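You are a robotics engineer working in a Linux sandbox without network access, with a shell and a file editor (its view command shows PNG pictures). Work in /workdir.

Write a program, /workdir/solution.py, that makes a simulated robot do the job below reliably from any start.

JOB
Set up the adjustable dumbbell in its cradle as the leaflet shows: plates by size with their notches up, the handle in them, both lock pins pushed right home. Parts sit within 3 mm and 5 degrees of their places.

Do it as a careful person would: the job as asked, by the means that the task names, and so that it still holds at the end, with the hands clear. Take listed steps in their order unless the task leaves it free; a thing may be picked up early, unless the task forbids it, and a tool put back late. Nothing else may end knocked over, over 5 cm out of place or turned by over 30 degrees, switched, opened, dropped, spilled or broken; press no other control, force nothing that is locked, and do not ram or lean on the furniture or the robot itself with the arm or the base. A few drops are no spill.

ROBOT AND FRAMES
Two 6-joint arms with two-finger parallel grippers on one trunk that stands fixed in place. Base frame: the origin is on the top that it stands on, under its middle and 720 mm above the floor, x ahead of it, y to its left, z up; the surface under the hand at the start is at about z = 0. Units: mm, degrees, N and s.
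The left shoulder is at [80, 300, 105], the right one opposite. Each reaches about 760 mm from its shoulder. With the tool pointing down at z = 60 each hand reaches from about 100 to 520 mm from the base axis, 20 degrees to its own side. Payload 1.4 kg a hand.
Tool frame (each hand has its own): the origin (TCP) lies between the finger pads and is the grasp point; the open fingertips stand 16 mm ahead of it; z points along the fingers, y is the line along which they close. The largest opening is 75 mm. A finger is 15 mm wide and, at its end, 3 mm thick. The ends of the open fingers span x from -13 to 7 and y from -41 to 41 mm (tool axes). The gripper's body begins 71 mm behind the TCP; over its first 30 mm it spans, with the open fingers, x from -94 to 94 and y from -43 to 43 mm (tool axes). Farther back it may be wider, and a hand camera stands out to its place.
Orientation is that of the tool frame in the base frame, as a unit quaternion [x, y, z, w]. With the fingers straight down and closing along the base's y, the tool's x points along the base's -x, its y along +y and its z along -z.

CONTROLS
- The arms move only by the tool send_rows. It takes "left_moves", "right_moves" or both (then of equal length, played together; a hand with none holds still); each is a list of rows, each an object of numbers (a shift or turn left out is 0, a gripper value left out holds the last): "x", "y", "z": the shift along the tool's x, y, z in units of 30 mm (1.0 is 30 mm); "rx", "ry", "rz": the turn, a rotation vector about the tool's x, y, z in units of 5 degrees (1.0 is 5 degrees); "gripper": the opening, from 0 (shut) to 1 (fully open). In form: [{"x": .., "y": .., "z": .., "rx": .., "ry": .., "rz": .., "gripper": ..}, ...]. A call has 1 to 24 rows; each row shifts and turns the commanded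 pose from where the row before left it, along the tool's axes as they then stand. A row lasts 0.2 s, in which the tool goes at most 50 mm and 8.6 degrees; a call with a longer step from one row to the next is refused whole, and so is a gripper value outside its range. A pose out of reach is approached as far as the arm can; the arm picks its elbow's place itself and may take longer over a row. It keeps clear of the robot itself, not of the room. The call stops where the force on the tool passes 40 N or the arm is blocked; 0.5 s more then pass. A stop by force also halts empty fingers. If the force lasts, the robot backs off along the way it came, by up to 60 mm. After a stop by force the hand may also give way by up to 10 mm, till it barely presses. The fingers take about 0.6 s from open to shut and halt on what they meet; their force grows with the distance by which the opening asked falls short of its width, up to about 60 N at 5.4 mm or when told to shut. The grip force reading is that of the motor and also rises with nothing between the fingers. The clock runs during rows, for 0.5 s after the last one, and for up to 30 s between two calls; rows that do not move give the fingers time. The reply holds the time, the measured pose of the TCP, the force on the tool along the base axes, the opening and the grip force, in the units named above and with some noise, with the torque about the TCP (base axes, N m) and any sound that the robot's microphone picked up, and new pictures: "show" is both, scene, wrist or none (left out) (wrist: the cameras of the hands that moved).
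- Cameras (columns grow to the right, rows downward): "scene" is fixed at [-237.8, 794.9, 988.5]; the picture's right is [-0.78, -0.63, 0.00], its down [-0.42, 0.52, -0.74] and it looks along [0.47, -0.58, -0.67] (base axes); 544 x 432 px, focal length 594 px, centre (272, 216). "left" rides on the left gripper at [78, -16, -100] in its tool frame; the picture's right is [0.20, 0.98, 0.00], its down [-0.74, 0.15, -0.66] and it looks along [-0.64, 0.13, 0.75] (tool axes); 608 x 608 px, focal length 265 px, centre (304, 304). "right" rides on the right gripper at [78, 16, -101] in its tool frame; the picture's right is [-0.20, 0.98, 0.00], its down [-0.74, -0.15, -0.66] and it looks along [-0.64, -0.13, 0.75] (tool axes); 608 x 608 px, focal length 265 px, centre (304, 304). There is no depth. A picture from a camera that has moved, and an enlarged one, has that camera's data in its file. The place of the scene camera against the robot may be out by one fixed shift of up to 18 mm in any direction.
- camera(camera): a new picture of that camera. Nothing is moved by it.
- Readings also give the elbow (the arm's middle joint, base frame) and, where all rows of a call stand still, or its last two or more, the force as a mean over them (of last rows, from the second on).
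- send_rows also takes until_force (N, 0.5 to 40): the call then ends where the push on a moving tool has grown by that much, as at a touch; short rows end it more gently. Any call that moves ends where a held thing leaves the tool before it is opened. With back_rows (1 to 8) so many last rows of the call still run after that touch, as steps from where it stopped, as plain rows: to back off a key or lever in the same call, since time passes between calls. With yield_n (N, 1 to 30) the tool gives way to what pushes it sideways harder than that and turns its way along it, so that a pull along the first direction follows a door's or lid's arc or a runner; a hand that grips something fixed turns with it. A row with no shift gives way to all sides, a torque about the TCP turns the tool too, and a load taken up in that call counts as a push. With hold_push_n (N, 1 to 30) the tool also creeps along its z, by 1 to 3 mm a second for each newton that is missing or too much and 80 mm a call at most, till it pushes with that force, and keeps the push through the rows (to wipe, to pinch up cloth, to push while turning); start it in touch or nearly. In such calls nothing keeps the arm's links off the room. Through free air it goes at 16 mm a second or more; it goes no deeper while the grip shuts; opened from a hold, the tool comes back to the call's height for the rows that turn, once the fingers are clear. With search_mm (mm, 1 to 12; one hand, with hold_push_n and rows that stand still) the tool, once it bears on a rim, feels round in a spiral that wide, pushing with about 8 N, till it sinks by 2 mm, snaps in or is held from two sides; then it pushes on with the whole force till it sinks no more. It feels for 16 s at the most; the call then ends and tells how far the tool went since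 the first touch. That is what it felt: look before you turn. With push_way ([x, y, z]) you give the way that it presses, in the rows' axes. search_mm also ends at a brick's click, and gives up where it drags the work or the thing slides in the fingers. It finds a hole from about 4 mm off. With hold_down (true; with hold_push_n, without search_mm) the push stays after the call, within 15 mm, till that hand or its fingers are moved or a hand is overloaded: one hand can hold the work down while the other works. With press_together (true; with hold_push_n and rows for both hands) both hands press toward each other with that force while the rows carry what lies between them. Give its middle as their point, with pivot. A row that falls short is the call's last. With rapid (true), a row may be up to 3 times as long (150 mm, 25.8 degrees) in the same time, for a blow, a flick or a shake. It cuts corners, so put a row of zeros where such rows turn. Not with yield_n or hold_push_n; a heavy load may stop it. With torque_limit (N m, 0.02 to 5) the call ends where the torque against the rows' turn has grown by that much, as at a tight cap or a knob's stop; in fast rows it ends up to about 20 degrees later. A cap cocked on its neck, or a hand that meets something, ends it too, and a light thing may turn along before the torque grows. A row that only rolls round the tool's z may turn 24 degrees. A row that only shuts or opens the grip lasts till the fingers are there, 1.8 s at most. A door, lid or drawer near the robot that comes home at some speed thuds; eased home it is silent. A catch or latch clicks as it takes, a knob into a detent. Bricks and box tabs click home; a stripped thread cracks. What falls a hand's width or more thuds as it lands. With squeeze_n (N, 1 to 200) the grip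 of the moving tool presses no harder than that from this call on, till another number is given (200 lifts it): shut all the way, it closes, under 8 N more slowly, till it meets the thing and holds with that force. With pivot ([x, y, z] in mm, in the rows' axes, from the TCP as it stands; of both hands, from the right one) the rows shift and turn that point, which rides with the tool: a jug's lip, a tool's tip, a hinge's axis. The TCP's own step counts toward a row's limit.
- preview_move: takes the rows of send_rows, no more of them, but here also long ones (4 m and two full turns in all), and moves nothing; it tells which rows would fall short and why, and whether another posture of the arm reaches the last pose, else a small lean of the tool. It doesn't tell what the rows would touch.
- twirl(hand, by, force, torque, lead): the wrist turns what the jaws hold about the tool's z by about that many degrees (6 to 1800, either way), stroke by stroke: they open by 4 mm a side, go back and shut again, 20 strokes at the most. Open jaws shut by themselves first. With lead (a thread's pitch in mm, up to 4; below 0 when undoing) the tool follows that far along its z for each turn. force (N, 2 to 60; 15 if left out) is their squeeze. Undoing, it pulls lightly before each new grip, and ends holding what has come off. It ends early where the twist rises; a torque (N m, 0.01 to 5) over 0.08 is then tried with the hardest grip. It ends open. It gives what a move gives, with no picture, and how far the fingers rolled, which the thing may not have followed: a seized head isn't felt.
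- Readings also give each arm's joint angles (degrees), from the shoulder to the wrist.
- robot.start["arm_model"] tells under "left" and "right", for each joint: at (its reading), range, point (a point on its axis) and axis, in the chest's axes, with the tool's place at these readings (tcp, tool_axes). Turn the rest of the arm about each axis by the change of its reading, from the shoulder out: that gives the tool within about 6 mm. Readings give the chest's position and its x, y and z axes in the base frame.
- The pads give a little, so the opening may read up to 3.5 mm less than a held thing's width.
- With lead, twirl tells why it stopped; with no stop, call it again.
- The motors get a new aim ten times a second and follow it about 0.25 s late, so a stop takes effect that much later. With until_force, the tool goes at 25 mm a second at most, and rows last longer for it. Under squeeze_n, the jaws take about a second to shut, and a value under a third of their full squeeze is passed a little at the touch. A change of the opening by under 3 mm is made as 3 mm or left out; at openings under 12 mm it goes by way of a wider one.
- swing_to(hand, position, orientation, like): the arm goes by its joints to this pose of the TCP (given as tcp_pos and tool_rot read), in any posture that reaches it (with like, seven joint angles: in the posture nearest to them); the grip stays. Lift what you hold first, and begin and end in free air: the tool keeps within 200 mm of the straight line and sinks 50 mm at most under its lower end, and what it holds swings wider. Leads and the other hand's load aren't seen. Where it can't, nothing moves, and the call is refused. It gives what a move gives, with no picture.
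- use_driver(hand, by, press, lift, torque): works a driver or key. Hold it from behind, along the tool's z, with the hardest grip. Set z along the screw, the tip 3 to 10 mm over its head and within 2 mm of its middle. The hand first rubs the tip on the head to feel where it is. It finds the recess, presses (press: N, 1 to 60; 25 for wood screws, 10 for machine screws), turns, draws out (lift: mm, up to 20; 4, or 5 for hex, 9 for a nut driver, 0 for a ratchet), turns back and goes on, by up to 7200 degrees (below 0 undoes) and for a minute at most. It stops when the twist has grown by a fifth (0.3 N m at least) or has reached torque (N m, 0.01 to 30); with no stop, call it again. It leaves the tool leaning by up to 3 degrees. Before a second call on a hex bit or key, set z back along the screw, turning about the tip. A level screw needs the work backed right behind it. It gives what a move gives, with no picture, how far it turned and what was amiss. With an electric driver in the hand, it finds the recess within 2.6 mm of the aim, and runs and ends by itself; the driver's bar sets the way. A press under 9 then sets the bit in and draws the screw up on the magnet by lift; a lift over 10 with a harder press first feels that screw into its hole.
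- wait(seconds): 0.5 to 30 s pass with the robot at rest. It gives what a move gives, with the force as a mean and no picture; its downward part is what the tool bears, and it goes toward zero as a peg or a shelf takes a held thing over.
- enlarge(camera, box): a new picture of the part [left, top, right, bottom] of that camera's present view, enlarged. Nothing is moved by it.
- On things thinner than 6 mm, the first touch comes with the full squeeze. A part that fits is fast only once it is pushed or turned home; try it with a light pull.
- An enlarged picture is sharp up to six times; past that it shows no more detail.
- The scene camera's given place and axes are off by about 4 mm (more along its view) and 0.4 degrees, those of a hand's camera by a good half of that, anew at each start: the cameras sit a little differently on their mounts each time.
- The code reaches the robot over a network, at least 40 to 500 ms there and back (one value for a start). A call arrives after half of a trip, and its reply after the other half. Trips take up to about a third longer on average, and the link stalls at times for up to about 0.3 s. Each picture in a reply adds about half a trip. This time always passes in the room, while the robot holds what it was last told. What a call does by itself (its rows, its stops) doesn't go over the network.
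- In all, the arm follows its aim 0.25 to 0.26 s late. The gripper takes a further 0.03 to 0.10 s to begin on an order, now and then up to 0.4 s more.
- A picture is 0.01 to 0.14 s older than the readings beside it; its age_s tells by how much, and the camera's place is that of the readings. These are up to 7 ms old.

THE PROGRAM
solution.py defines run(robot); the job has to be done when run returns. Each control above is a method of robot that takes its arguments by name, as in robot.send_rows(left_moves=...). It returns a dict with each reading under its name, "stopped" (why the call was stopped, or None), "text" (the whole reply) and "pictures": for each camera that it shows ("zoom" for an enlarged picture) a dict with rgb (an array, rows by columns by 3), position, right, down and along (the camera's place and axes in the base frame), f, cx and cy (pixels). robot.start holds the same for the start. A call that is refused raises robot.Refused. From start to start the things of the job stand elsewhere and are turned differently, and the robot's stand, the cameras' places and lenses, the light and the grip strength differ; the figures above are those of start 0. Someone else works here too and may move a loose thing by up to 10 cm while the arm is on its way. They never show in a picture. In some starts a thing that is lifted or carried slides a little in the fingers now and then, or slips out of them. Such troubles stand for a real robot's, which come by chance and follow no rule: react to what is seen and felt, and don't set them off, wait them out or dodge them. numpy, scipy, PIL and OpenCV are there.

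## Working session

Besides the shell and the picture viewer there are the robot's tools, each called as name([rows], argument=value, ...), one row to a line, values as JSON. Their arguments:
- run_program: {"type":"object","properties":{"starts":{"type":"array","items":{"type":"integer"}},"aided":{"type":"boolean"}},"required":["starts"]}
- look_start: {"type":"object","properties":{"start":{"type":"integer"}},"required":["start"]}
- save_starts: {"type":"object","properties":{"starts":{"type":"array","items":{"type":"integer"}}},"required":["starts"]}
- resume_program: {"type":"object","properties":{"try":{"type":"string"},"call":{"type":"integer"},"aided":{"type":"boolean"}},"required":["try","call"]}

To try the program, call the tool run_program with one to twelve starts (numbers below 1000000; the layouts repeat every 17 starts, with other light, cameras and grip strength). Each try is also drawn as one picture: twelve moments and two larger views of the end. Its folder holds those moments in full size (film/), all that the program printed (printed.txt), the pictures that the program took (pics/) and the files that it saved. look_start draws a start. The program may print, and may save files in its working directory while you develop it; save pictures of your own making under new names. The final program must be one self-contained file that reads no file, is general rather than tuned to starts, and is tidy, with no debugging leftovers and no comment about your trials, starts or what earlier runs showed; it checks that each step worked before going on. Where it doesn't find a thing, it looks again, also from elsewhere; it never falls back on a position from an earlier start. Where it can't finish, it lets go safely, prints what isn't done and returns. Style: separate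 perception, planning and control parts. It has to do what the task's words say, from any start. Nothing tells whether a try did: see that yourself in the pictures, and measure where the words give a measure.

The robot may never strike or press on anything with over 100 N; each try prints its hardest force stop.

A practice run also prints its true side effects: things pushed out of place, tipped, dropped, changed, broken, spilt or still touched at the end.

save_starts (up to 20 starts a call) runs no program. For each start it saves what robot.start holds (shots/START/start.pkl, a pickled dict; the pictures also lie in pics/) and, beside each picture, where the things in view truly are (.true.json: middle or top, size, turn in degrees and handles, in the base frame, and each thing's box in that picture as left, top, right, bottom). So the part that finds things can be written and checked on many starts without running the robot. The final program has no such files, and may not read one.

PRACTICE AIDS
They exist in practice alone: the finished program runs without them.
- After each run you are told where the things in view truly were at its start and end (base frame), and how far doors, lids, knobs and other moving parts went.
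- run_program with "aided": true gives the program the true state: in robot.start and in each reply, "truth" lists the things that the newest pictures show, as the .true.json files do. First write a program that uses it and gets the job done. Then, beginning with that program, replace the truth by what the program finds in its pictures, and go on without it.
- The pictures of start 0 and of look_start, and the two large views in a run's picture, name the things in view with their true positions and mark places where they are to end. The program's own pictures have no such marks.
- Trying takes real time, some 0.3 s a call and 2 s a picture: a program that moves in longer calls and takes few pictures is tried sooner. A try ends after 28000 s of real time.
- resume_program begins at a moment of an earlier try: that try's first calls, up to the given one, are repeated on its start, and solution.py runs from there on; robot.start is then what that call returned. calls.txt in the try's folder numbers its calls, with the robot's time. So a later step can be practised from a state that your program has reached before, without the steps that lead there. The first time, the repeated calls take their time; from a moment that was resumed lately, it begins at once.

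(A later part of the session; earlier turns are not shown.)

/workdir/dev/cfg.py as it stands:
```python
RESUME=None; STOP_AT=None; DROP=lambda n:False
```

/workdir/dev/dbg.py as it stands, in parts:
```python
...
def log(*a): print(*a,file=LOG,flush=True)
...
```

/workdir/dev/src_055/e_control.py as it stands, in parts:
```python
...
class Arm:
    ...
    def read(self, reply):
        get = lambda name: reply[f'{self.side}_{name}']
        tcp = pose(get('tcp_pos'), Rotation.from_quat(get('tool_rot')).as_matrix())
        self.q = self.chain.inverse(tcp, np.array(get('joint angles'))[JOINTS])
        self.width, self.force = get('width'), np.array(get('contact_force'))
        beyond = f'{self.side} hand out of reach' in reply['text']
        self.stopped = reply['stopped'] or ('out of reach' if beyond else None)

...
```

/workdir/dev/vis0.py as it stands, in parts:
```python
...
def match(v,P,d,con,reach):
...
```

run_program(starts=[613,614,615,616,617,618,619,620,621,622,623,624], aided=true)

```text
start 613: the program ran to its end; ended at 1139 s after 548 calls; force stops 0; side effects: none; picture: runs/056_start613/film.png
truly, at the start (base frame, mm): large weight plate middle [455.0, 312.0, 57.0], turned -90.0 degrees; large weight plate middle [455.0, 198.0, 57.0], turned -90.0 degrees; medium weight plate middle [455.0, 350.0, 51.0], turned -90.0 degrees; medium weight plate middle [455.0, 236.0, 51.0], turned -90.0 degrees; small weight plate middle [455.0, 160.0, 45.0], turned -90.0 degrees; small weight plate middle [455.0, 274.0, 45.0], turned -90.0 degrees; lock pin middle [230.0, 268.0, 12.0], turned -1.0 degrees; large weight plate middle [455.0, -390.0, 57.0], turned -90.0 degrees; large weight plate middle [455.0, -276.0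, 57.0], turned -90.0 degrees; medium weight plate middle [455.0, -238.0, 51.0], turned -90.0 degrees; medium weight plate middle [455.0, -352.0, 51.0], turned -90.0 degrees; small weight plate middle [455.0, -200.0, 45.0], turned -90.0 degrees; small weight plate middle [455.0, -314.0, 45.0], turned -90.0 degrees; lock pin middle [230.0, -308.0, 12.0], turned -179.0 degrees; dumbbell handle middle [189.0, -31.0, 40.0], turned -65.0 degrees; white rope cord middle [417.0, 565.0, 3.0]
truly, at the end (base frame, mm): large weight plate middle [350.0, 64.0, 62.0], turned -90.0 degrees; large weight plate middle [350.0, 78.0, 62.0], turned -90.0 degrees; medium weight plate middle [350.0, 91.0, 62.0], turned -90.0 degrees; medium weight plate middle [350.0, 105.0, 62.0], turned -90.0 degrees; small weight plate middle [351.0, 132.0, 62.0], turned -90.0 degrees; small weight plate middle [351.0, 119.0, 62.0], turned -90.0 degrees; lock pin middle [350.0, 100.0, 35.0], turned 180.0 degrees; large weight plate middle [350.0, -104.0, 62.0], turned -90.0 degrees; large weight plate middle [350.0, -118.0, 62.0], turned -90.0 degrees; medium weight plate middle [350.0, -145.0, 62.0], turned -90.0 degrees; medium weight plate middle [350.0, -131.0, 62.0], turned -90.0 degrees; small weight plate middle [350.0, -172.0, 62.0], turned -90.0 degrees; small weight plate middle [350.0, -159.0, 62.0], turned -90.0 degrees; lock pin middle [350.0, -140.0, 35.0], turned 180.0 degrees; dumbbell handle middle [350.0, -20.0, 62.0], turned -90.0 degrees; dumbbell leaflet middle [620.0, -36.0, 133.0], turned -91.0 degrees
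Trouble: the blue plate slipped out of the fingers.
Trouble: the handle does not go down into its seats.
The dumbbell is set up.

start 614: the program ran to its end; ended at 869 s after 417 calls; force stops 0; side effects: none; picture: runs/056_start614/film.png
truly, at the start (base frame, mm): large weight plate middle [455.0, 262.0, 57.0], turned -90.0 degrees; large weight plate middle [455.0, 148.0, 57.0], turned -90.0 degrees; medium weight plate middle [455.0, 300.0, 51.0], turned -90.0 degrees; medium weight plate middle [455.0, 186.0, 51.0], turned -90.0 degrees; small weight plate middle [455.0, 110.0, 45.0], turned -90.0 degrees; small weight plate middle [455.0, 224.0, 45.0], turned -90.0 degrees; lock pin middle [230.0, 218.0, 12.0], turned -1.0 degrees; large weight plate middle [455.0, -440.0, 57.0], turned -90.0 degrees; large weight plate middle [455.0, -326.0, 57.0], turned -90.0 degrees; medium weight plate middle [455.0, -288.0, 51.0], turned -90.0 degrees; medium weight plate middle [455.0, -402.0, 51.0], turned -90.0 degrees; small weight plate middle [455.0, -250.0, 45.0], turned -90.0 degrees; lock pin middle [230.0, -358.0, 12.0], turned -179.0 degrees; dumbbell handle middle [249.0, -92.0, 40.0], turned 87.0 degrees; steel handle weight middle [230.0, 445.0, 50.0], turned -90.0 degrees; white rope cord middle [417.0, 515.0, 3.0]
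truly, at the end (base frame, mm): large weight plate middle [350.0, 14.0, 62.0], turned -90.0 degrees; large weight plate middle [350.0, 27.0, 62.0], turned -90.0 degrees; medium weight plate middle [350.0, 41.0, 62.0], turned -90.0 degrees; medium weight plate middle [350.0, 55.0, 62.0], turned -90.0 degrees; small weight plate middle [350.0, 82.0, 62.0], turned -90.0 degrees; small weight plate middle [350.0, 69.0, 62.0], turned -90.0 degrees; large weight plate middle [349.0, -154.0, 62.0], turned -90.0 degrees; large weight plate middle [350.0, -167.0, 62.0], turned -90.0 degrees; medium weight plate middle [350.0, -195.0, 62.0], turned -90.0 degrees; medium weight plate middle [351.0, -181.0, 62.0], turned -90.0 degrees; small weight plate middle [349.0, -222.0, 62.0], turned -90.0 degrees; small weight plate middle [349.0, -209.0, 62.0], turned -90.0 degrees; lock pin middle [350.0, -190.0, 35.0], turned 0.0 degrees; dumbbell handle middle [350.0, -70.0, 62.0], turned 90.0 degrees; dumbbell leaflet middle [626.0, -145.0, 133.0], turned -91.0 degrees; steel handle weight middle [230.0, 445.0, 50.0], turned -90.0 degrees
The dumbbell is set up.

start 615: the program ran to its end; ended at 912 s after 461 calls; force stops 0; side effects: none; picture: runs/056_start615/film.png
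truly, at the start (base frame, mm): large weight plate middle [455.0, 312.0, 57.0], turned -90.0 degrees; large weight plate middle [455.0, 198.0, 57.0], turned -90.0 degrees; medium weight plate middle [455.0, 350.0, 51.0], turned -90.0 degrees; medium weight plate middle [455.0, 236.0, 51.0], turned -90.0 degrees; small weight plate middle [455.0, 160.0, 45.0], turned -90.0 degrees; small weight plate middle [455.0, 274.0, 45.0], turned -90.0 degrees; lock pin middle [230.0, 268.0, 12.0], turned -1.0 degrees; large weight plate middle [455.0, -390.0, 57.0], turned -90.0 degrees; large weight plate middle [455.0, -276.0, 57.0], turned -90.0 degrees; medium weight plate middle [455.0, -238.0, 51.0], turned -90.0 degrees; medium weight plate middle [455.0, -352.0, 51.0], turned -90.0 degrees; small weight plate middle [455.0, -200.0, 45.0], turned -90.0 degrees; small weight plate middle [455.0, -314.0, 45.0], turned -90.0 degrees; lock pin middle [230.0, -308.0, 12.0], turned -179.0 degrees; dumbbell handle middle [203.0, -51.0, 40.0], turned 68.0 degrees; steel handle weight middle [230.0, 495.0, 50.0], turned -90.0 degrees
truly, at the end (base frame, mm): large weight plate middle [350.0, 64.0, 62.0], turned -90.0 degrees; large weight plate middle [350.0, 78.0, 62.0], turned -90.0 degrees; medium weight plate middle [349.0, 91.0, 62.0], turned -90.0 degrees; medium weight plate middle [350.0, 105.0, 62.0], turned -90.0 degrees; small weight plate middle [350.0, 132.0, 62.0], turned -90.0 degrees; small weight plate middle [350.0, 119.0, 62.0], turned -90.0 degrees; lock pin middle [350.0, 100.0, 35.0], turned 0.0 degrees; large weight plate middle [350.0, -104.0, 62.0], turned -90.0 degrees; large weight plate middle [350.0, -117.0, 62.0], turned -90.0 degrees; medium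 weight plate middle [350.0, -145.0, 62.0], turned -90.0 degrees; medium weight plate middle [350.0, -131.0, 62.0], turned -90.0 degrees; small weight plate middle [350.0, -172.0, 62.0], turned -90.0 degrees; small weight plate middle [350.0, -159.0, 62.0], turned -90.0 degrees; lock pin middle [350.0, -140.0, 35.0], turned 180.0 degrees; dumbbell handle middle [350.0, -20.0, 62.0], turned 90.0 degrees; dumbbell leaflet middle [629.0, -20.0, 133.0], turned -90.0 degrees
Trouble: the black plate slipped out of the fingers.
The dumbbell is set up.

start 616: the program ran to its end; ended at 915 s after 478 calls; force stops 0; side effects: none; picture: runs/056_start616/film.png
truly, at the start (base frame, mm): large weight plate middle [455.0, 312.0, 57.0], turned -90.0 degrees; large weight plate middle [455.0, 198.0, 57.0], turned -90.0 degrees; medium weight plate middle [455.0, 350.0, 51.0], turned -90.0 degrees; medium weight plate middle [455.0, 236.0, 51.0], turned -90.0 degrees; small weight plate middle [455.0, 160.0, 45.0], turned -90.0 degrees; small weight plate middle [455.0, 274.0, 45.0], turned -90.0 degrees; lock pin middle [230.0, 268.0, 12.0], turned -1.0 degrees; large weight plate middle [455.0, -390.0, 57.0], turned -90.0 degrees; large weight plate middle [455.0, -276.0, 57.0], turned -90.0 degrees; medium weight plate middle [455.0, -238.0, 51.0], turned -90.0 degrees; medium weight plate middle [455.0, -352.0, 51.0], turned -90.0 degrees; small weight plate middle [455.0, -200.0, 45.0], turned -90.0 degrees; small weight plate middle [455.0, -314.0, 45.0], turned -90.0 degrees; lock pin middle [230.0, -308.0, 12.0], turned -179.0 degrees; dumbbell handle middle [202.0, -42.0, 40.0], turned -92.0 degrees; steel handle weight middle [230.0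, 495.0, 50.0], turned -90.0 degrees
truly, at the end (base frame, mm): large weight plate middle [350.0, 64.0, 62.0], turned -90.0 degrees; large weight plate middle [350.0, 77.0, 62.0], turned -90.0 degrees; medium weight plate middle [350.0, 91.0, 62.0], turned -90.0 degrees; medium weight plate middle [349.0, 105.0, 62.0], turned -90.0 degrees; small weight plate middle [349.0, 132.0, 62.0], turned -90.0 degrees; small weight plate middle [349.0, 119.0, 62.0], turned -90.0 degrees; lock pin middle [349.0, 100.0, 35.0], turned -180.0 degrees; large weight plate middle [350.0, -104.0, 62.0], turned -90.0 degrees; large weight plate middle [350.0, -117.0, 62.0], turned -90.0 degrees; medium weight plate middle [350.0, -145.0, 62.0], turned -90.0 degrees; medium weight plate middle [350.0, -131.0, 62.0], turned -90.0 degrees; small weight plate middle [350.0, -172.0, 62.0], turned -90.0 degrees; small weight plate middle [350.0, -159.0, 62.0], turned -90.0 degrees; lock pin middle [350.0, -140.0, 35.0], turned 180.0 degrees; dumbbell handle middle [350.0, -20.0, 62.0], turned -90.0 degrees; dumbbell leaflet middle [626.0, -5.0, 133.0], turned -92.0 degrees
Trouble: the red plate slipped out of the fingers.
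Trouble: the black plate slipped out of the fingers.
The dumbbell is set up.

start 617: the program ran to its end; ended at 982 s after 439 calls; force stops 0; side effects: none; picture: runs/056_start617/film.png
truly, at the start (base frame, mm): large weight plate middle [455.0, 312.0, 57.0], turned -90.0 degrees; large weight plate middle [455.0, 198.0, 57.0], turned -90.0 degrees; medium weight plate middle [455.0, 350.0, 51.0], turned -90.0 degrees; medium weight plate middle [455.0, 236.0, 51.0], turned -90.0 degrees; small weight plate middle [455.0, 160.0, 45.0], turned -90.0 degrees; small weight plate middle [455.0, 274.0, 45.0], turned -90.0 degrees; lock pin middle [230.0, 268.0, 12.0], turned -1.0 degrees; large weight plate middle [455.0, -390.0, 57.0], turned -90.0 degrees; large weight plate middle [455.0, -276.0, 57.0], turned -90.0 degrees; medium weight plate middle [455.0, -238.0, 51.0], turned -90.0 degrees; medium weight plate middle [455.0, -352.0, 51.0], turned -90.0 degrees; small weight plate middle [455.0, -200.0, 45.0], turned -90.0 degrees; small weight plate middle [455.0, -314.0, 45.0], turned -90.0 degrees; lock pin middle [230.0, -308.0, 12.0], turned -179.0 degrees; dumbbell handle middle [175.0, -45.0, 40.0], turned -105.0 degrees; steel handle weight middle [230.0, 495.0, 50.0], turned -90.0 degrees
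truly, at the end (base frame, mm): large weight plate middle [350.0, 64.0, 62.0], turned -90.0 degrees; large weight plate middle [350.0, 78.0, 62.0], turned -90.0 degrees; medium weight plate middle [350.0, 91.0, 62.0], turned -90.0 degrees; medium weight plate middle [350.0, 105.0, 62.0], turned -90.0 degrees; small weight plate middle [350.0, 132.0, 62.0], turned -90.0 degrees; small weight plate middle [349.0, 119.0, 62.0], turned -90.0 degrees; lock pin middle [349.0, 100.0, 35.0], turned -180.0 degrees; large weight plate middle [350.0, -104.0, 62.0], turned -90.0 degrees; large weight plate middle [350.0, -117.0, 62.0], turned -90.0 degrees; medium weight plate middle [350.0, -145.0, 62.0], turned -90.0 degrees; medium weight plate middle [349.0, -131.0, 62.0], turned -90.0 degrees; small weight plate middle [349.0, -172.0, 62.0], turned -90.0 degrees; small weight plate middle [350.0, -159.0, 62.0], turned -90.0 degrees; lock pin middle [350.0, -140.0, 35.0], turned 180.0 degrees; dumbbell handle middle [350.0, -20.0, 62.0], turned -90.0 degrees; dumbbell leaflet middle [629.0, -60.0, 133.0], turned -89.0 degrees
The dumbbell is set up.

start 618: the program ran to its end; ended at 1029 s after 611 calls; force stops 0; side effects: none; picture: runs/056_start618/film.png
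truly, at the start (base frame, mm): large weight plate middle [455.0, 312.0, 57.0], turned -90.0 degrees; large weight plate middle [455.0, 198.0, 57.0], turned -90.0 degrees; medium weight plate middle [455.0, 350.0, 51.0], turned -90.0 degrees; medium weight plate middle [455.0, 236.0, 51.0], turned -90.0 degrees; small weight plate middle [455.0, 160.0, 45.0], turned -90.0 degrees; small weight plate middle [455.0, 274.0, 45.0], turned -90.0 degrees; lock pin middle [230.0, 268.0, 12.0], turned -1.0 degrees; large weight plate middle [455.0, -390.0, 57.0], turned -90.0 degrees; large weight plate middle [455.0, -276.0, 57.0], turned -90.0 degrees; medium weight plate middle [455.0, -238.0, 51.0], turned -90.0 degrees; medium weight plate middle [455.0, -352.0, 51.0], turned -90.0 degrees; small weight plate middle [455.0, -200.0, 45.0], turned -90.0 degrees; small weight plate middle [455.0, -314.0, 45.0], turned -90.0 degrees; lock pin middle [230.0, -308.0, 12.0], turned -179.0 degrees; dumbbell handle middle [224.0, -39.0, 40.0], turned 78.0 degrees; white rope cord middle [417.0, 565.0, 3.0]
truly, at the end (base frame, mm): large weight plate middle [350.0, 64.0, 62.0], turned -90.0 degrees; large weight plate middle [350.0, 77.0, 62.0], turned -90.0 degrees; medium weight plate middle [349.0, 91.0, 62.0], turned -90.0 degrees; medium weight plate middle [350.0, 105.0, 62.0], turned -90.0 degrees; small weight plate middle [349.0, 132.0, 62.0], turned -90.0 degrees; small weight plate middle [350.0, 119.0, 62.0], turned -90.0 degrees; lock pin middle [350.0, 100.0, 35.0], turned 0.0 degrees; large weight plate middle [350.0, -104.0, 62.0], turned -90.0 degrees; large weight plate middle [350.0, -117.0, 62.0], turned -90.0 degrees; medium weight plate middle [350.0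, -145.0, 62.0], turned -90.0 degrees; medium weight plate middle [350.0, -131.0, 62.0], turned -90.0 degrees; small weight plate middle [350.0, -172.0, 62.0], turned -90.0 degrees; small weight plate middle [350.0, -159.0, 62.0], turned -90.0 degrees; lock pin middle [350.0, -140.0, 35.0], turned 180.0 degrees; dumbbell handle middle [350.0, -20.0, 62.0], turned 90.0 degrees; dumbbell leaflet middle [630.0, -24.0, 133.0], turned -89.0 degrees
Trouble: the handle does not go down between the dividers.
The dumbbell is set up.

start 619: the program ran to its end; ended at 839 s after 439 calls; force stops 0; side effects: none; picture: runs/056_start619/film.png
truly, at the start (base frame, mm): large weight plate middle [455.0, 312.0, 57.0], turned -90.0 degrees; large weight plate middle [455.0, 198.0, 57.0], turned -90.0 degrees; medium weight plate middle [455.0, 350.0, 51.0], turned -90.0 degrees; medium weight plate middle [455.0, 236.0, 51.0], turned -90.0 degrees; small weight plate middle [455.0, 160.0, 45.0], turned -90.0 degrees; small weight plate middle [455.0, 274.0, 45.0], turned -90.0 degrees; lock pin middle [230.0, 268.0, 12.0], turned -1.0 degrees; large weight plate middle [455.0, -390.0, 57.0], turned -90.0 degrees; large weight plate middle [455.0, -276.0, 57.0], turned -90.0 degrees; medium weight plate middle [455.0, -238.0, 51.0], turned -90.0 degrees; medium weight plate middle [455.0, -352.0, 51.0], turned -90.0 degrees; small weight plate middle [455.0, -200.0, 45.0], turned -90.0 degrees; small weight plate middle [455.0, -314.0, 45.0], turned -90.0 degrees; lock pin middle [230.0, -308.0, 12.0], turned -179.0 degrees; dumbbell handle middle [215.0, -26.0, 40.0], turned -92.0 degrees; steel handle weight middle [230.0, 495.0, 50.0], turned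 -90.0 degrees
truly, at the end (base frame, mm): large weight plate middle [350.0, 64.0, 62.0], turned -90.0 degrees; large weight plate middle [349.0, 77.0, 62.0], turned -90.0 degrees; medium weight plate middle [351.0, 91.0, 62.0], turned -90.0 degrees; medium weight plate middle [350.0, 105.0, 62.0], turned -90.0 degrees; small weight plate middle [350.0, 132.0, 62.0], turned -90.0 degrees; small weight plate middle [350.0, 119.0, 62.0], turned -90.0 degrees; lock pin middle [350.0, 100.0, 35.0], turned 0.0 degrees; large weight plate middle [350.0, -104.0, 62.0], turned -90.0 degrees; large weight plate middle [351.0, -117.0, 62.0], turned -90.0 degrees; medium weight plate middle [351.0, -145.0, 62.0], turned -90.0 degrees; medium weight plate middle [351.0, -131.0, 62.0], turned -90.0 degrees; small weight plate middle [350.0, -172.0, 62.0], turned -90.0 degrees; small weight plate middle [350.0, -159.0, 62.0], turned -90.0 degrees; lock pin middle [350.0, -140.0, 35.0], turned 0.0 degrees; dumbbell handle middle [350.0, -20.0, 62.0], turned -90.0 degrees; dumbbell leaflet middle [629.0, 3.0, 133.0], turned -91.0 degrees
The dumbbell is set up.

start 620: the program ran to its end; ended at 993 s after 456 calls; force stops 0; side effects: none; picture: runs/056_start620/film.png
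truly, at the start (base frame, mm): large weight plate middle [455.0, 312.0, 57.0], turned -90.0 degrees; large weight plate middle [455.0, 198.0, 57.0], turned -90.0 degrees; medium weight plate middle [455.0, 350.0, 51.0], turned -90.0 degrees; medium weight plate middle [455.0, 236.0, 51.0], turned -90.0 degrees; small weight plate middle [455.0, 160.0, 45.0], turned -90.0 degrees; small weight plate middle [455.0, 274.0, 45.0], turned -90.0 degrees; lock pin middle [230.0, 268.0, 12.0], turned -1.0 degrees; large weight plate middle [455.0, -390.0, 57.0], turned -90.0 degrees; large weight plate middle [455.0, -276.0, 57.0], turned -90.0 degrees; medium weight plate middle [455.0, -238.0, 51.0], turned -90.0 degrees; medium weight plate middle [455.0, -352.0, 51.0], turned -90.0 degrees; small weight plate middle [455.0, -200.0, 45.0], turned -90.0 degrees; small weight plate middle [455.0, -314.0, 45.0], turned -90.0 degrees; lock pin middle [230.0, -308.0, 12.0], turned -179.0 degrees; dumbbell handle middle [217.0, 23.0, 40.0], turned -79.0 degrees; steel handle weight middle [230.0, 495.0, 50.0], turned -90.0 degrees
truly, at the end (base frame, mm): large weight plate middle [350.0, 64.0, 62.0], turned -90.0 degrees; large weight plate middle [350.0, 77.0, 62.0], turned -90.0 degrees; medium weight plate middle [350.0, 91.0, 62.0], turned -90.0 degrees; medium weight plate middle [350.0, 105.0, 62.0], turned -90.0 degrees; small weight plate middle [350.0, 132.0, 62.0], turned -90.0 degrees; small weight plate middle [350.0, 119.0, 62.0], turned -90.0 degrees; lock pin middle [350.0, 100.0, 35.0], turned 0.0 degrees; large weight plate middle [350.0, -104.0, 62.0], turned -90.0 degrees; large weight plate middle [350.0, -117.0, 62.0], turned -90.0 degrees; medium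 weight plate middle [349.0, -145.0, 62.0], turned -90.0 degrees; medium weight plate middle [350.0, -131.0, 62.0], turned -90.0 degrees; small weight plate middle [350.0, -172.0, 62.0], turned -90.0 degrees; small weight plate middle [350.0, -159.0, 62.0], turned -90.0 degrees; lock pin middle [350.0, -140.0, 35.0], turned 180.0 degrees; dumbbell handle middle [350.0, -20.0, 62.0], turned -90.0 degrees; dumbbell leaflet middle [621.0, -37.0, 133.0], turned -92.0 degrees
Trouble: the black plate slipped out of the fingers.
The dumbbell is set up.

start 621: the program ran to its end; ended at 864 s after 451 calls; force stops 0; side effects: none; picture: runs/056_start621/film.png
truly, at the start (base frame, mm): large weight plate middle [455.0, 312.0, 57.0], turned -90.0 degrees; large weight plate middle [455.0, 198.0, 57.0], turned -90.0 degrees; medium weight plate middle [455.0, 350.0, 51.0], turned -90.0 degrees; medium weight plate middle [455.0, 236.0, 51.0], turned -90.0 degrees; small weight plate middle [455.0, 160.0, 45.0], turned -90.0 degrees; small weight plate middle [455.0, 274.0, 45.0], turned -90.0 degrees; lock pin middle [230.0, 268.0, 12.0], turned -1.0 degrees; large weight plate middle [455.0, -390.0, 57.0], turned -90.0 degrees; large weight plate middle [455.0, -276.0, 57.0], turned -90.0 degrees; medium weight plate middle [455.0, -238.0, 51.0], turned -90.0 degrees; medium weight plate middle [455.0, -352.0, 51.0], turned -90.0 degrees; small weight plate middle [455.0, -200.0, 45.0], turned -90.0 degrees; small weight plate middle [455.0, -314.0, 45.0], turned -90.0 degrees; lock pin middle [230.0, -308.0, 12.0], turned -179.0 degrees; dumbbell handle middle [210.0, 0.0, 40.0], turned -111.0 degrees; steel handle weight middle [230.0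, 495.0, 50.0], turned -90.0 degrees
truly, at the end (base frame, mm): large weight plate middle [350.0, 64.0, 62.0], turned -90.0 degrees; large weight plate middle [350.0, 77.0, 62.0], turned -90.0 degrees; medium weight plate middle [350.0, 91.0, 62.0], turned -90.0 degrees; medium weight plate middle [350.0, 105.0, 62.0], turned -90.0 degrees; small weight plate middle [350.0, 132.0, 62.0], turned -90.0 degrees; small weight plate middle [350.0, 119.0, 62.0], turned -90.0 degrees; large weight plate middle [350.0, -104.0, 62.0], turned -90.0 degrees; large weight plate middle [350.0, -117.0, 62.0], turned -90.0 degrees; medium weight plate middle [350.0, -146.0, 62.0], turned -90.0 degrees; medium weight plate middle [350.0, -131.0, 62.0], turned -90.0 degrees; small weight plate middle [350.0, -172.0, 62.0], turned -90.0 degrees; small weight plate middle [350.0, -159.0, 62.0], turned -90.0 degrees; lock pin middle [350.0, -140.0, 35.0], turned 0.0 degrees; dumbbell handle middle [350.0, -20.0, 62.0], turned -90.0 degrees; dumbbell leaflet middle [629.0, -63.0, 133.0], turned -89.0 degrees; steel handle weight middle [230.0, 495.0, 50.0], turned -90.0 degrees
The dumbbell is set up.

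start 622: the program ran to its end; ended at 803 s after 441 calls; force stops 0; side effects: none; picture: runs/056_start622/film.png
truly, at the start (base frame, mm): large weight plate middle [455.0, 312.0, 57.0], turned -90.0 degrees; large weight plate middle [455.0, 198.0, 57.0], turned -90.0 degrees; medium weight plate middle [455.0, 350.0, 51.0], turned -90.0 degrees; medium weight plate middle [455.0, 236.0, 51.0], turned -90.0 degrees; small weight plate middle [455.0, 160.0, 45.0], turned -90.0 degrees; small weight plate middle [455.0, 274.0, 45.0], turned -90.0 degrees; lock pin middle [230.0, 268.0, 12.0], turned -1.0 degrees; large weight plate middle [455.0, -390.0, 57.0], turned -90.0 degrees; large weight plate middle [455.0, -276.0, 57.0], turned -90.0 degrees; medium weight plate middle [455.0, -238.0, 51.0], turned -90.0 degrees; medium weight plate middle [455.0, -352.0, 51.0], turned -90.0 degrees; small weight plate middle [455.0, -200.0, 45.0], turned -90.0 degrees; small weight plate middle [455.0, -314.0, 45.0], turned -90.0 degrees; lock pin middle [230.0, -308.0, 12.0], turned -179.0 degrees; steel handle weight middle [230.0, 495.0, 50.0], turned -90.0 degrees; white rope cord middle [417.0, 565.0, 3.0]
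truly, at the end (base frame, mm): large weight plate middle [349.0, 64.0, 62.0], turned -90.0 degrees; large weight plate middle [350.0, 77.0, 62.0], turned -90.0 degrees; medium weight plate middle [349.0, 105.0, 62.0], turned -90.0 degrees; medium weight plate middle [350.0, 91.0, 62.0], turned -90.0 degrees; small weight plate middle [349.0, 132.0, 62.0], turned -90.0 degrees; small weight plate middle [350.0, 119.0, 62.0], turned -90.0 degrees; lock pin middle [349.0, 100.0, 35.0], turned -180.0 degrees; large weight plate middle [350.0, -104.0, 62.0], turned -90.0 degrees; large weight plate middle [351.0, -117.0, 62.0], turned -90.0 degrees; medium weight plate middle [350.0, -145.0, 62.0], turned -90.0 degrees; medium weight plate middle [350.0, -131.0, 62.0], turned -90.0 degrees; small weight plate middle [350.0, -172.0, 62.0], turned -90.0 degrees; small weight plate middle [350.0, -159.0, 62.0], turned -90.0 degrees; lock pin middle [350.0, -140.0, 35.0], turned 180.0 degrees; dumbbell handle middle [350.0, -20.0, 62.0], turned 90.0 degrees; dumbbell leaflet middle [622.0, -37.0, 133.0], turned -88.0 degrees
The dumbbell is set up.

start 623: the program ran to its end; ended at 810 s after 440 calls; force stops 0; side effects: none; picture: runs/056_start623/film.png
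truly, at the start (base frame, mm): large weight plate middle [455.0, 212.0, 57.0], turned -90.0 degrees; large weight plate middle [455.0, 98.0, 57.0], turned -90.0 degrees; medium weight plate middle [455.0, 250.0, 51.0], turned -90.0 degrees; medium weight plate middle [455.0, 136.0, 51.0], turned -90.0 degrees; small weight plate middle [455.0, 60.0, 45.0], turned -90.0 degrees; small weight plate middle [455.0, 174.0, 45.0], turned -90.0 degrees; lock pin middle [230.0, 168.0, 12.0], turned -1.0 degrees; large weight plate middle [455.0, -490.0, 57.0], turned -90.0 degrees; large weight plate middle [455.0, -376.0, 57.0], turned -90.0 degrees; medium weight plate middle [455.0, -338.0, 51.0], turned -90.0 degrees; medium weight plate middle [455.0, -452.0, 51.0], turned -90.0 degrees; small weight plate middle [455.0, -300.0, 45.0], turned -90.0 degrees; small weight plate middle [455.0, -414.0, 45.0], turned -90.0 degrees; lock pin middle [230.0, -408.0, 12.0], turned -179.0 degrees; dumbbell handle middle [140.0, -50.0, 40.0], turned 96.0 degrees; white rope cord middle [417.0, 465.0, 3.0]
truly, at the end (base frame, mm): large weight plate middle [350.0, -36.0, 62.0], turned -90.0 degrees; large weight plate middle [350.0, -23.0, 62.0], turned -90.0 degrees; medium weight plate middle [350.0, -9.0, 62.0], turned -90.0 degrees; medium weight plate middle [351.0, 5.0, 62.0], turned -90.0 degrees; small weight plate middle [350.0, 32.0, 62.0], turned -90.0 degrees; small weight plate middle [350.0, 19.0, 62.0], turned -90.0 degrees; lock pin middle [351.0, 0.0, 35.0], turned 0.0 degrees; large weight plate middle [349.0, -204.0, 62.0], turned -90.0 degrees; large weight plate middle [350.0, -217.0, 62.0], turned -90.0 degrees; medium weight plate middle [350.0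, -245.0, 62.0], turned -90.0 degrees; medium weight plate middle [349.0, -231.0, 62.0], turned -90.0 degrees; small weight plate middle [349.0, -272.0, 62.0], turned -90.0 degrees; small weight plate middle [350.0, -259.0, 62.0], turned -90.0 degrees; lock pin middle [349.0, -240.0, 35.0], turned 0.0 degrees; dumbbell handle middle [350.0, -120.0, 62.0], turned 90.0 degrees; dumbbell leaflet middle [626.0, -136.0, 133.0], turned -88.0 degrees
The dumbbell is set up.

start 624: the program ran to its end; ended at 763 s after 439 calls; force stops 0; side effects: none; picture: runs/056_start624/film.png
truly, at the start (base frame, mm): large weight plate middle [455.0, 312.0, 57.0], turned -90.0 degrees; large weight plate middle [455.0, 198.0, 57.0], turned -90.0 degrees; medium weight plate middle [455.0, 350.0, 51.0], turned -90.0 degrees; medium weight plate middle [455.0, 236.0, 51.0], turned -90.0 degrees; small weight plate middle [455.0, 160.0, 45.0], turned -90.0 degrees; small weight plate middle [455.0, 274.0, 45.0], turned -90.0 degrees; lock pin middle [230.0, 268.0, 12.0], turned -1.0 degrees; large weight plate middle [455.0, -390.0, 57.0], turned -90.0 degrees; large weight plate middle [455.0, -276.0, 57.0], turned -90.0 degrees; medium weight plate middle [455.0, -238.0, 51.0], turned -90.0 degrees; medium weight plate middle [455.0, -352.0, 51.0], turned -90.0 degrees; small weight plate middle [455.0, -200.0, 45.0], turned -90.0 degrees; small weight plate middle [455.0, -314.0, 45.0], turned -90.0 degrees; lock pin middle [230.0, -308.0, 12.0], turned -179.0 degrees; dumbbell handle middle [163.0, -16.0, 40.0], turned -95.0 degrees; steel handle weight middle [230.0, 495.0, 50.0], turned -90.0 degrees
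truly, at the end (base frame, mm): large weight plate middle [350.0, 64.0, 62.0], turned -90.0 degrees; large weight plate middle [350.0, 77.0, 62.0], turned -90.0 degrees; medium weight plate middle [350.0, 91.0, 62.0], turned -90.0 degrees; medium weight plate middle [350.0, 105.0, 62.0], turned -90.0 degrees; small weight plate middle [350.0, 132.0, 62.0], turned -90.0 degrees; small weight plate middle [350.0, 119.0, 62.0], turned -90.0 degrees; lock pin middle [351.0, 100.0, 35.0], turned 0.0 degrees; large weight plate middle [350.0, -104.0, 62.0], turned -90.0 degrees; large weight plate middle [350.0, -117.0, 62.0], turned -90.0 degrees; medium weight plate middle [350.0, -145.0, 62.0], turned -90.0 degrees; medium weight plate middle [350.0, -132.0, 62.0], turned -90.0 degrees; small weight plate middle [350.0, -172.0, 62.0], turned -90.0 degrees; small weight plate middle [350.0, -159.0, 62.0], turned -90.0 degrees; lock pin middle [350.0, -140.0, 35.0], turned 180.0 degrees; dumbbell handle middle [350.0, -20.0, 62.0], turned -90.0 degrees; dumbbell leaflet middle [629.0, -20.0, 133.0], turned -90.0 degrees
The dumbbell is set up.
```

```bash
cd /workdir/dev; cat > hl.py <<'P'
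import sys,re
L=open(f'../runs/{sys.argv[1]}/log.txt').read().split('\n')
a=next(k for k,l in enumerate(L) if l.startswith('== lay the handle'));b=next((k for k,l in enumerate(L) if l.startswith('== push the left')),len(L))
out=[];cur=None
f=lambda s:[float(x) for x in s.split()]
for l in L[a:b]:
    m=re.match(r'\s+go (\d+) (\w) \[(.*?)\] err \[(.*?)\] F \[(.*?)\]',l)
    if m: cur=[m[1],m[2],'goal',f(m[3]),'err',f(m[4])[:3],'Fz',f(m[5])[2]];out.append(cur)
    m=re.match(r'\s+sight \d+ orange (\S+) \d+ \[(.*?)\] true-est \[(.*?)\] y(\S+) t(\S+)',l)
    if m and cur is not None:
        e=f(m[2]);d=f(m[3]);cur.append('| y%.1f'%e[1]+(' x%.1f z%.1f r(%.1f %.1f %.1f) true(%.0f %.0f %.0f)'%(e[0],e[2],*e[3:],e[0]+d[0],e[1]+d[1],e[2]+d[2]) if len(cur)>8 else ''))
    if 'TROUBLE' in l or 'grip' in l: out.append([l])
for o in out[int(sys.argv[2]):int(sys.argv[3])]: print(*o)
P
python3 hl.py 056_start613 12 42; echo; python3 hl.py 056_start618 12 52
```

```text
347 r goal [-3.0, -0.0, 136.0] err [0.8, 1.9, -1.6] Fz -5.1 | y0.1 | y1.1 x1.0 z126.9 r(-0.2 0.1 0.1) true(1 1 123)
350 r goal [-2.0, -0.0, 100.0] err [-0.7, 0.4, 1.7] Fz -5.8 | y-0.8 | y-0.1 x-1.8 z94.8 r(1.6 -0.1 0.7) true(0 1 90)
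353 r goal [0.0, 0.0, 99.0] err [-3.3, 0.3, 2.4] Fz -6.8 | y-0.3 | y0.2 x-2.0 z93.6 r(1.0 0.4 0.6) true(0 0 90)
356 r goal [-0.0, -1.0, 98.0] err [-2.4, -0.1, 0.4] Fz -6.5 | y-0.7 | y-0.2 x-1.2 z90.6 r(-0.1 0.4 0.5) true(0 0 87)
359 r goal [-1.0, -1.0, 80.0] err [-1.3, 1.6, 9.3] Fz 1.2 | y0.0 | y0.1 x-1.6 z81.2 r(-3.5 -0.8 1.2) true(0 1 78)
362 r goal [-0.0, -1.0, 101.0] err [-0.8, 0.5, -6.3] Fz -7.4 | y-0.5 | y-0.3 x-1.8 z84.8 r(-1.9 0.3 1.2) true(0 0 81)
365 r goal [-0.0, -1.0, 100.0] err [-2.0, 1.6, 1.9] Fz -7.2 | y0.9 | y1.1 x-1.3 z92.8 r(0.2 0.2 0.9) true(0 1 90)
368 r goal [-1.0, -2.0, 99.0] err [-2.1, 1.3, -1.5] Fz -4.3 | y0.1 | y0.8 x-1.2 z90.2 r(0.3 -0.0 0.8) true(0 0 87)
371 r goal [-1.0, -2.0, 98.0] err [-1.8, 0.7, 1.3] Fz -8.3 | y-0.4 | y0.5 x-1.3 z90.3 r(-0.3 0.1 0.8) true(0 0 88)
374 r goal [-1.0, -2.0, 81.0] err [-1.8, 0.4, 4.2] Fz -4.2 | y-1.1 | y-0.8 x-1.3 z75.8 r(3.0 -0.3 0.9) true(0 -1 72)
377 r goal [-1.0, -1.0, 68.0] err [-2.3, -0.1, 14.2] Fz -3.1 | y-1.4 | y-1.1 x-0.9 z71.6 r(3.4 0.0 0.5) true(0 -1 69)
TROUBLE 379 the handle does not go down into its seats
380 r goal [-2.0, -2.0, 179.0] err [6.9, -4.6, 5.8] Fz -7.7 | y-9.1
382 l goal [-4.0, 244.0, 227.0] err [1.2, -0.7, -1.7] Fz 0.7
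383 r goal [-35.0, -1.0, 181.0] err [3.0, -0.9, -1.2] Fz -4.3 | y-2.2 | y-2.1 x-29.1 z163.6 r(0.4 0.4 -1.9) true(-28 -3 164)
386 r goal [-3.0, -0.0, 182.0] err [0.1, -2.1, 2.2] Fz -7.4 | y-2.7 | y-3.4 x0.9 z171.4 r(0.3 -0.8 -0.5) true(1 -2 172)
389 r goal [-3.0, -0.0, 177.0] err [-0.9, 0.9, 0.1] Fz -6.0 | y-1.7 | y-2.4 x0.9 z162.4 r(-0.1 0.0 -0.4) true(0 -2 163)
392 r goal [-4.0, -0.0, 176.0] err [0.5, 0.4, -3.5] Fz -4.7 | y-1.2 | y-1.9 x0.7 z157.7 r(-0.4 0.4 0.0) true(1 -1 158)
395 r goal [-3.0, -0.0, 175.0] err [0.3, 0.5, 1.7] Fz -6.6 | y-0.5 | y-1.5 x1.0 z162.3 r(-0.2 -0.2 -0.1) true(1 -1 163)
398 r goal [-3.0, 0.0, 157.0] err [-0.3, 1.4, -1.9] Fz -5.1 | y0.0 | y-0.6 x-0.2 z140.9 r(-0.6 0.4 -0.3) true(0 0 141)
401 r goal [-3.0, -0.0, 142.0] err [-0.7, 0.1, 0.4] Fz -3.4 | y-0.8 | y-1.4 x-1.1 z128.5 r(-0.3 0.1 0.3) true(-1 -1 129)
404 r goal [-3.0, -0.0, 142.0] err [0.8, 0.1, -0.1] Fz -6.3 | y-0.0 | y-0.8 x0.7 z128.4 r(0.5 -0.2 -0.3) true(1 0 129)
407 r goal [-3.0, 0.0, 106.0] err [-1.9, -0.6, 0.2] Fz -5.8 | y-2.6 | y-3.5 x0.2 z92.9 r(-0.4 -0.1 0.2) true(0 -3 94)
410 r goal [-3.0, -0.0, 105.0] err [0.1, 0.5, 1.5] Fz -6.9 | y-1.2 | y-2.1 x0.3 z93.5 r(0.0 0.0 -0.1) true(1 -1 94)
413 r goal [-3.0, -0.0, 104.0] err [-0.7, -0.5, -2.1] Fz -5.3 | y-2.6 | y-2.8 x-0.1 z88.6 r(-0.4 0.0 -0.1) true(0 -2 89)
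416 r goal [-3.0, -0.0, 104.0] err [-0.3, -0.3, 0.0] Fz -6.9 | y-1.3 | y-1.8 x0.5 z90.0 r(-0.1 0.1 0.0) true(0 -1 91)
419 r goal [-3.0, -0.0, 85.0] err [0.7, 0.3, 6.9] Fz 0.1 | y0.4 | y-0.2 x-0.0 z79.0 r(-4.3 -0.9 -0.3) true(0 0 80)
422 r goal [-3.0, -1.0, 106.0] err [0.6, -0.3, -1.0] Fz -6.4 | y-1.8 | y-2.6 x0.5 z90.8 r(-0.7 0.2 -0.1) true(1 -2 91)
425 r goal [-3.0, -1.0, 104.0] err [-1.1, 0.5, 1.3] Fz -5.4 | y-1.7 | y-2.5 x-0.1 z93.4 r(0.1 -0.1 -0.2) true(0 -2 94)
428 r goal [-3.0, -1.0, 103.0] err [-0.0, 0.2, 2.3] Fz -7.1 | y-1.2 | y-1.9 x0.2 z93.5 r(0.3 -0.3 -0.2) true(1 -1 94)

355 r goal [1.0, 2.0, 141.0] err [1.1, -0.6, -1.1] Fz -6.2 | y1.7 | y0.5 x0.2 z141.4 r(-0.0 -0.1 -0.3) true(0 1 142)
358 r goal [1.0, 2.0, 128.0] err [-0.3, 0.2, 1.1] Fz -5.2 | y1.9 | y0.7 x-0.5 z130.1 r(0.3 0.1 0.1) true(0 1 131)
361 r goal [1.0, 2.0, 92.0] err [0.4, -1.8, 2.3] Fz -5.1 | y-0.6 | y-1.3 x0.2 z96.2 r(-0.4 -0.1 0.2) true(0 -1 96)
364 r goal [1.0, 2.0, 92.0] err [-0.1, -0.9, 2.4] Fz -5.8 | y1.0 | y0.1 x0.1 z94.9 r(0.0 -0.0 0.1) true(0 1 95)
367 r goal [1.0, 2.0, 91.0] err [0.8, 0.3, 2.4] Fz -5.6 | y2.6 | y1.7 x0.2 z94.0 r(0.5 -0.0 0.1) true(0 2 94)
370 r goal [1.0, 2.0, 90.0] err [1.2, 0.4, 1.7] Fz -6.0 | y2.7 | y1.8 x0.3 z92.0 r(0.4 -0.3 0.2) true(0 2 92)
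373 r goal [1.0, 2.0, 72.0] err [1.7, 0.1, 9.4] Fz 2.3 | y2.7 | y1.7 x0.2 z82.2 r(2.0 -0.8 0.1) true(0 2 82)
376 r goal [1.0, 2.0, 93.0] err [-0.2, 2.4, -1.1] Fz -6.0 | y3.6 | y2.5 x0.2 z91.3 r(0.6 -0.1 0.2) true(0 3 92)
379 r goal [1.0, 2.0, 92.0] err [1.3, 0.2, 1.9] Fz -6.7 | y2.5 | y1.4 x0.2 z94.2 r(0.3 -0.1 0.1) true(0 2 95)
382 r goal [1.0, 2.0, 91.0] err [1.0, -0.7, -1.1] Fz -5.6 | y1.8 | y0.6 x0.1 z90.0 r(0.1 -0.2 0.2) true(0 1 91)
385 r goal [1.0, 2.0, 90.0] err [0.3, -0.5, -0.3] Fz -6.8 | y1.7 | y0.6 x0.0 z90.1 r(0.1 -0.1 0.2) true(0 1 91)
388 r goal [1.0, 2.0, 72.0] err [0.7, 0.2, 8.6] Fz 0.5 | y2.0 | y0.9 x0.3 z81.4 r(2.5 -0.3 0.2) true(0 2 82)
391 r goal [1.0, 2.0, 93.0] err [0.9, 1.4, -0.2] Fz -6.6 | y3.9 | y2.6 x-0.1 z92.8 r(0.3 -0.6 0.1) true(0 3 94)
394 r goal [1.0, 2.0, 92.0] err [1.1, 1.2, 0.7] Fz -5.8 | y3.9 | y2.5 x-0.0 z93.1 r(0.2 -0.4 0.1) true(0 3 94)
397 r goal [1.0, 2.0, 91.0] err [1.3, 1.2, 1.7] Fz -5.7 | y3.8 | y2.4 x-0.0 z93.1 r(0.3 -0.3 0.1) true(0 3 94)
400 r goal [1.0, 2.0, 90.0] err [1.4, 0.8, 2.4] Fz -5.0 | y3.5 | y2.1 x0.0 z92.4 r(0.3 -0.1 0.2) true(0 3 94)
403 r goal [1.0, 2.0, 72.0] err [0.5, -0.9, 9.5] Fz 2.8 | y1.0 | y-0.0 x0.3 z82.4 r(1.6 -0.3 0.3) true(0 1 84)
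406 r goal [1.0, 3.0, 93.0] err [-0.0, -0.5, -4.1] Fz -7.9 | y2.3 | y1.1 x0.1 z88.8 r(-0.5 -0.0 0.2) true(0 2 90)
409 r goal [1.0, 3.0, 92.0] err [0.6, -1.8, -3.2] Fz -7.8 | y2.4 | y1.1 x-0.1 z88.8 r(-0.4 -0.1 0.1) true(0 2 90)
412 r goal [1.0, 3.0, 91.0] err [0.6, -1.2, -2.3] Fz -7.4 | y2.3 | y1.0 x-0.1 z88.9 r(-0.4 -0.2 0.1) true(0 2 90)
415 r goal [1.0, 4.0, 90.0] err [0.6, -0.8, -0.9] Fz -7.3 | y2.2 | y1.0 x-0.0 z89.2 r(-0.3 -0.2 0.1) true(0 2 91)
418 r goal [1.0, 3.0, 72.0] err [0.6, 0.9, 10.8] Fz 1.2 | y4.0 | y2.7 x0.3 z83.8 r(0.4 -0.5 0.2) true(0 4 85)
421 r goal [1.0, 1.0, 93.0] err [1.1, 1.9, -0.8] Fz -6.8 | y3.4 | y2.1 x-0.0 z91.9 r(0.5 -0.2 0.2) true(0 3 93)
424 r goal [1.0, 1.0, 93.0] err [0.9, 1.3, 0.9] Fz -6.7 | y3.2 | y2.0 x0.0 z93.0 r(0.5 -0.0 0.2) true(0 3 94)
427 r goal [1.0, 1.0, 91.0] err [1.1, 2.1, 1.7] Fz -5.1 | y3.0 | y1.8 x0.0 z92.9 r(0.5 -0.0 0.2) true(0 3 94)
430 r goal [1.0, 1.0, 90.0] err [0.5, 0.5, 1.5] Fz -5.4 | y1.9 | y0.7 x0.1 z91.9 r(0.5 -0.2 0.2) true(0 1 93)
433 r goal [0.0, 1.0, 72.0] err [1.1, -2.4, 10.0] Fz -0.4 | y-1.4 | y-2.4 x0.1 z83.2 r(-0.7 -0.6 0.1) true(0 -2 85)
436 r goal [1.0, 4.0, 94.0] err [0.5, -3.3, -0.1] Fz -6.2 | y1.1 | y-0.0 x0.2 z93.1 r(-0.6 -0.3 0.2) true(0 1 94)
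439 r goal [1.0, 4.0, 92.0] err [0.6, -2.8, 1.0] Fz -5.9 | y1.2 | y0.1 x-0.0 z92.9 r(-0.6 -0.3 0.2) true(0 1 94)
442 r goal [1.0, 4.0, 91.0] err [0.6, -2.7, 1.3] Fz -4.7 | y1.3 | y0.2 x0.0 z92.9 r(-0.5 -0.3 0.2) true(0 1 94)
445 r goal [1.0, 4.0, 90.0] err [0.6, -2.7, 2.1] Fz -4.7 | y1.4 | y0.3 x0.1 z92.8 r(-0.5 -0.3 0.2) true(0 1 94)
448 r goal [1.0, 4.0, 72.0] err [0.8, 0.2, 11.1] Fz 1.0 | y4.4 | y3.3 x0.3 z84.1 r(0.2 -0.3 0.1) true(0 4 85)
451 r goal [1.0, 0.0, 93.0] err [1.6, 3.4, -3.5] Fz -8.7 | y4.4 | y3.3 x0.1 z89.1 r(0.2 -0.1 0.2) true(-1 4 90)
454 r goal [1.0, 0.0, 93.0] err [0.8, 3.4, -2.6] Fz -6.5 | y4.3 | y3.0 x0.1 z89.5 r(0.7 0.1 0.3) true(-1 4 91)
457 r goal [0.0, 0.0, 92.0] err [1.3, 3.3, -0.3] Fz -6.8 | y4.1 | y2.8 x0.0 z91.4 r(0.8 -0.1 0.2) true(-1 4 93)
460 r goal [0.0, 0.0, 90.0] err [0.5, 3.3, 1.9] Fz -5.7 | y3.6 | y2.3 x0.1 z92.3 r(0.9 -0.2 0.2) true(-1 3 93)
463 r goal [0.0, 0.0, 72.0] err [1.3, 0.4, 6.1] Fz -3.8 | y-0.2 | y-1.1 x-0.0 z78.5 r(0.1 -0.6 0.2) true(-1 0 80)
TROUBLE 465 the handle does not go down between the dividers
466 r goal [1.0, 2.0, 170.0] err [-15.6, -9.0, 1.5] Fz -7.6 | y-5.1
468 l goal [-4.0, 244.0, 227.0] err [-0.2, -0.5, 1.6] Fz 0.5
```

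```bash
cd /workdir/dev; cat build.sh; cat mk.sh; wc -l src/*.py; awk 'length>120' src/*.py | head; diff -r src src_055 && echo same
```

```text
#!/bin/bash
cd /workdir/dev
python3 - "$@" <<'P'
import sys,glob
fs=sorted(glob.glob('src/*.py'))
skip=[a[1:] for a in sys.argv[1:] if a.startswith('-')]
fs=[f for f in fs if not any(s in f for s in skip)]+[a for a in sys.argv[1:] if not a.startswith('-')]
s='\n\n\n'.join(open(f).read().strip('\n') for f in fs)+'\n'
compile(s,'solution.py','exec');open('../solution.py','w').write(s)
P
#!/bin/bash
# mk.sh [resume tuple] [stop lambda] [drop lambda] [extra files]
cd /workdir/dev; echo "RESUME=${1:-None}; STOP_AT=${2:-None}; DROP=${3:-lambda n:False}" > cfg.py; ./build.sh dbg.py cfg.py x_drop.py $4 trace.py
   94 src/a_base.py
  237 src/b_shapes.py
  236 src/c_vision.py
  279 src/d_finding.py
  300 src/e_control.py
  361 src/f_workplace.py
  519 src/g_steps.py
 2026 total
same
```

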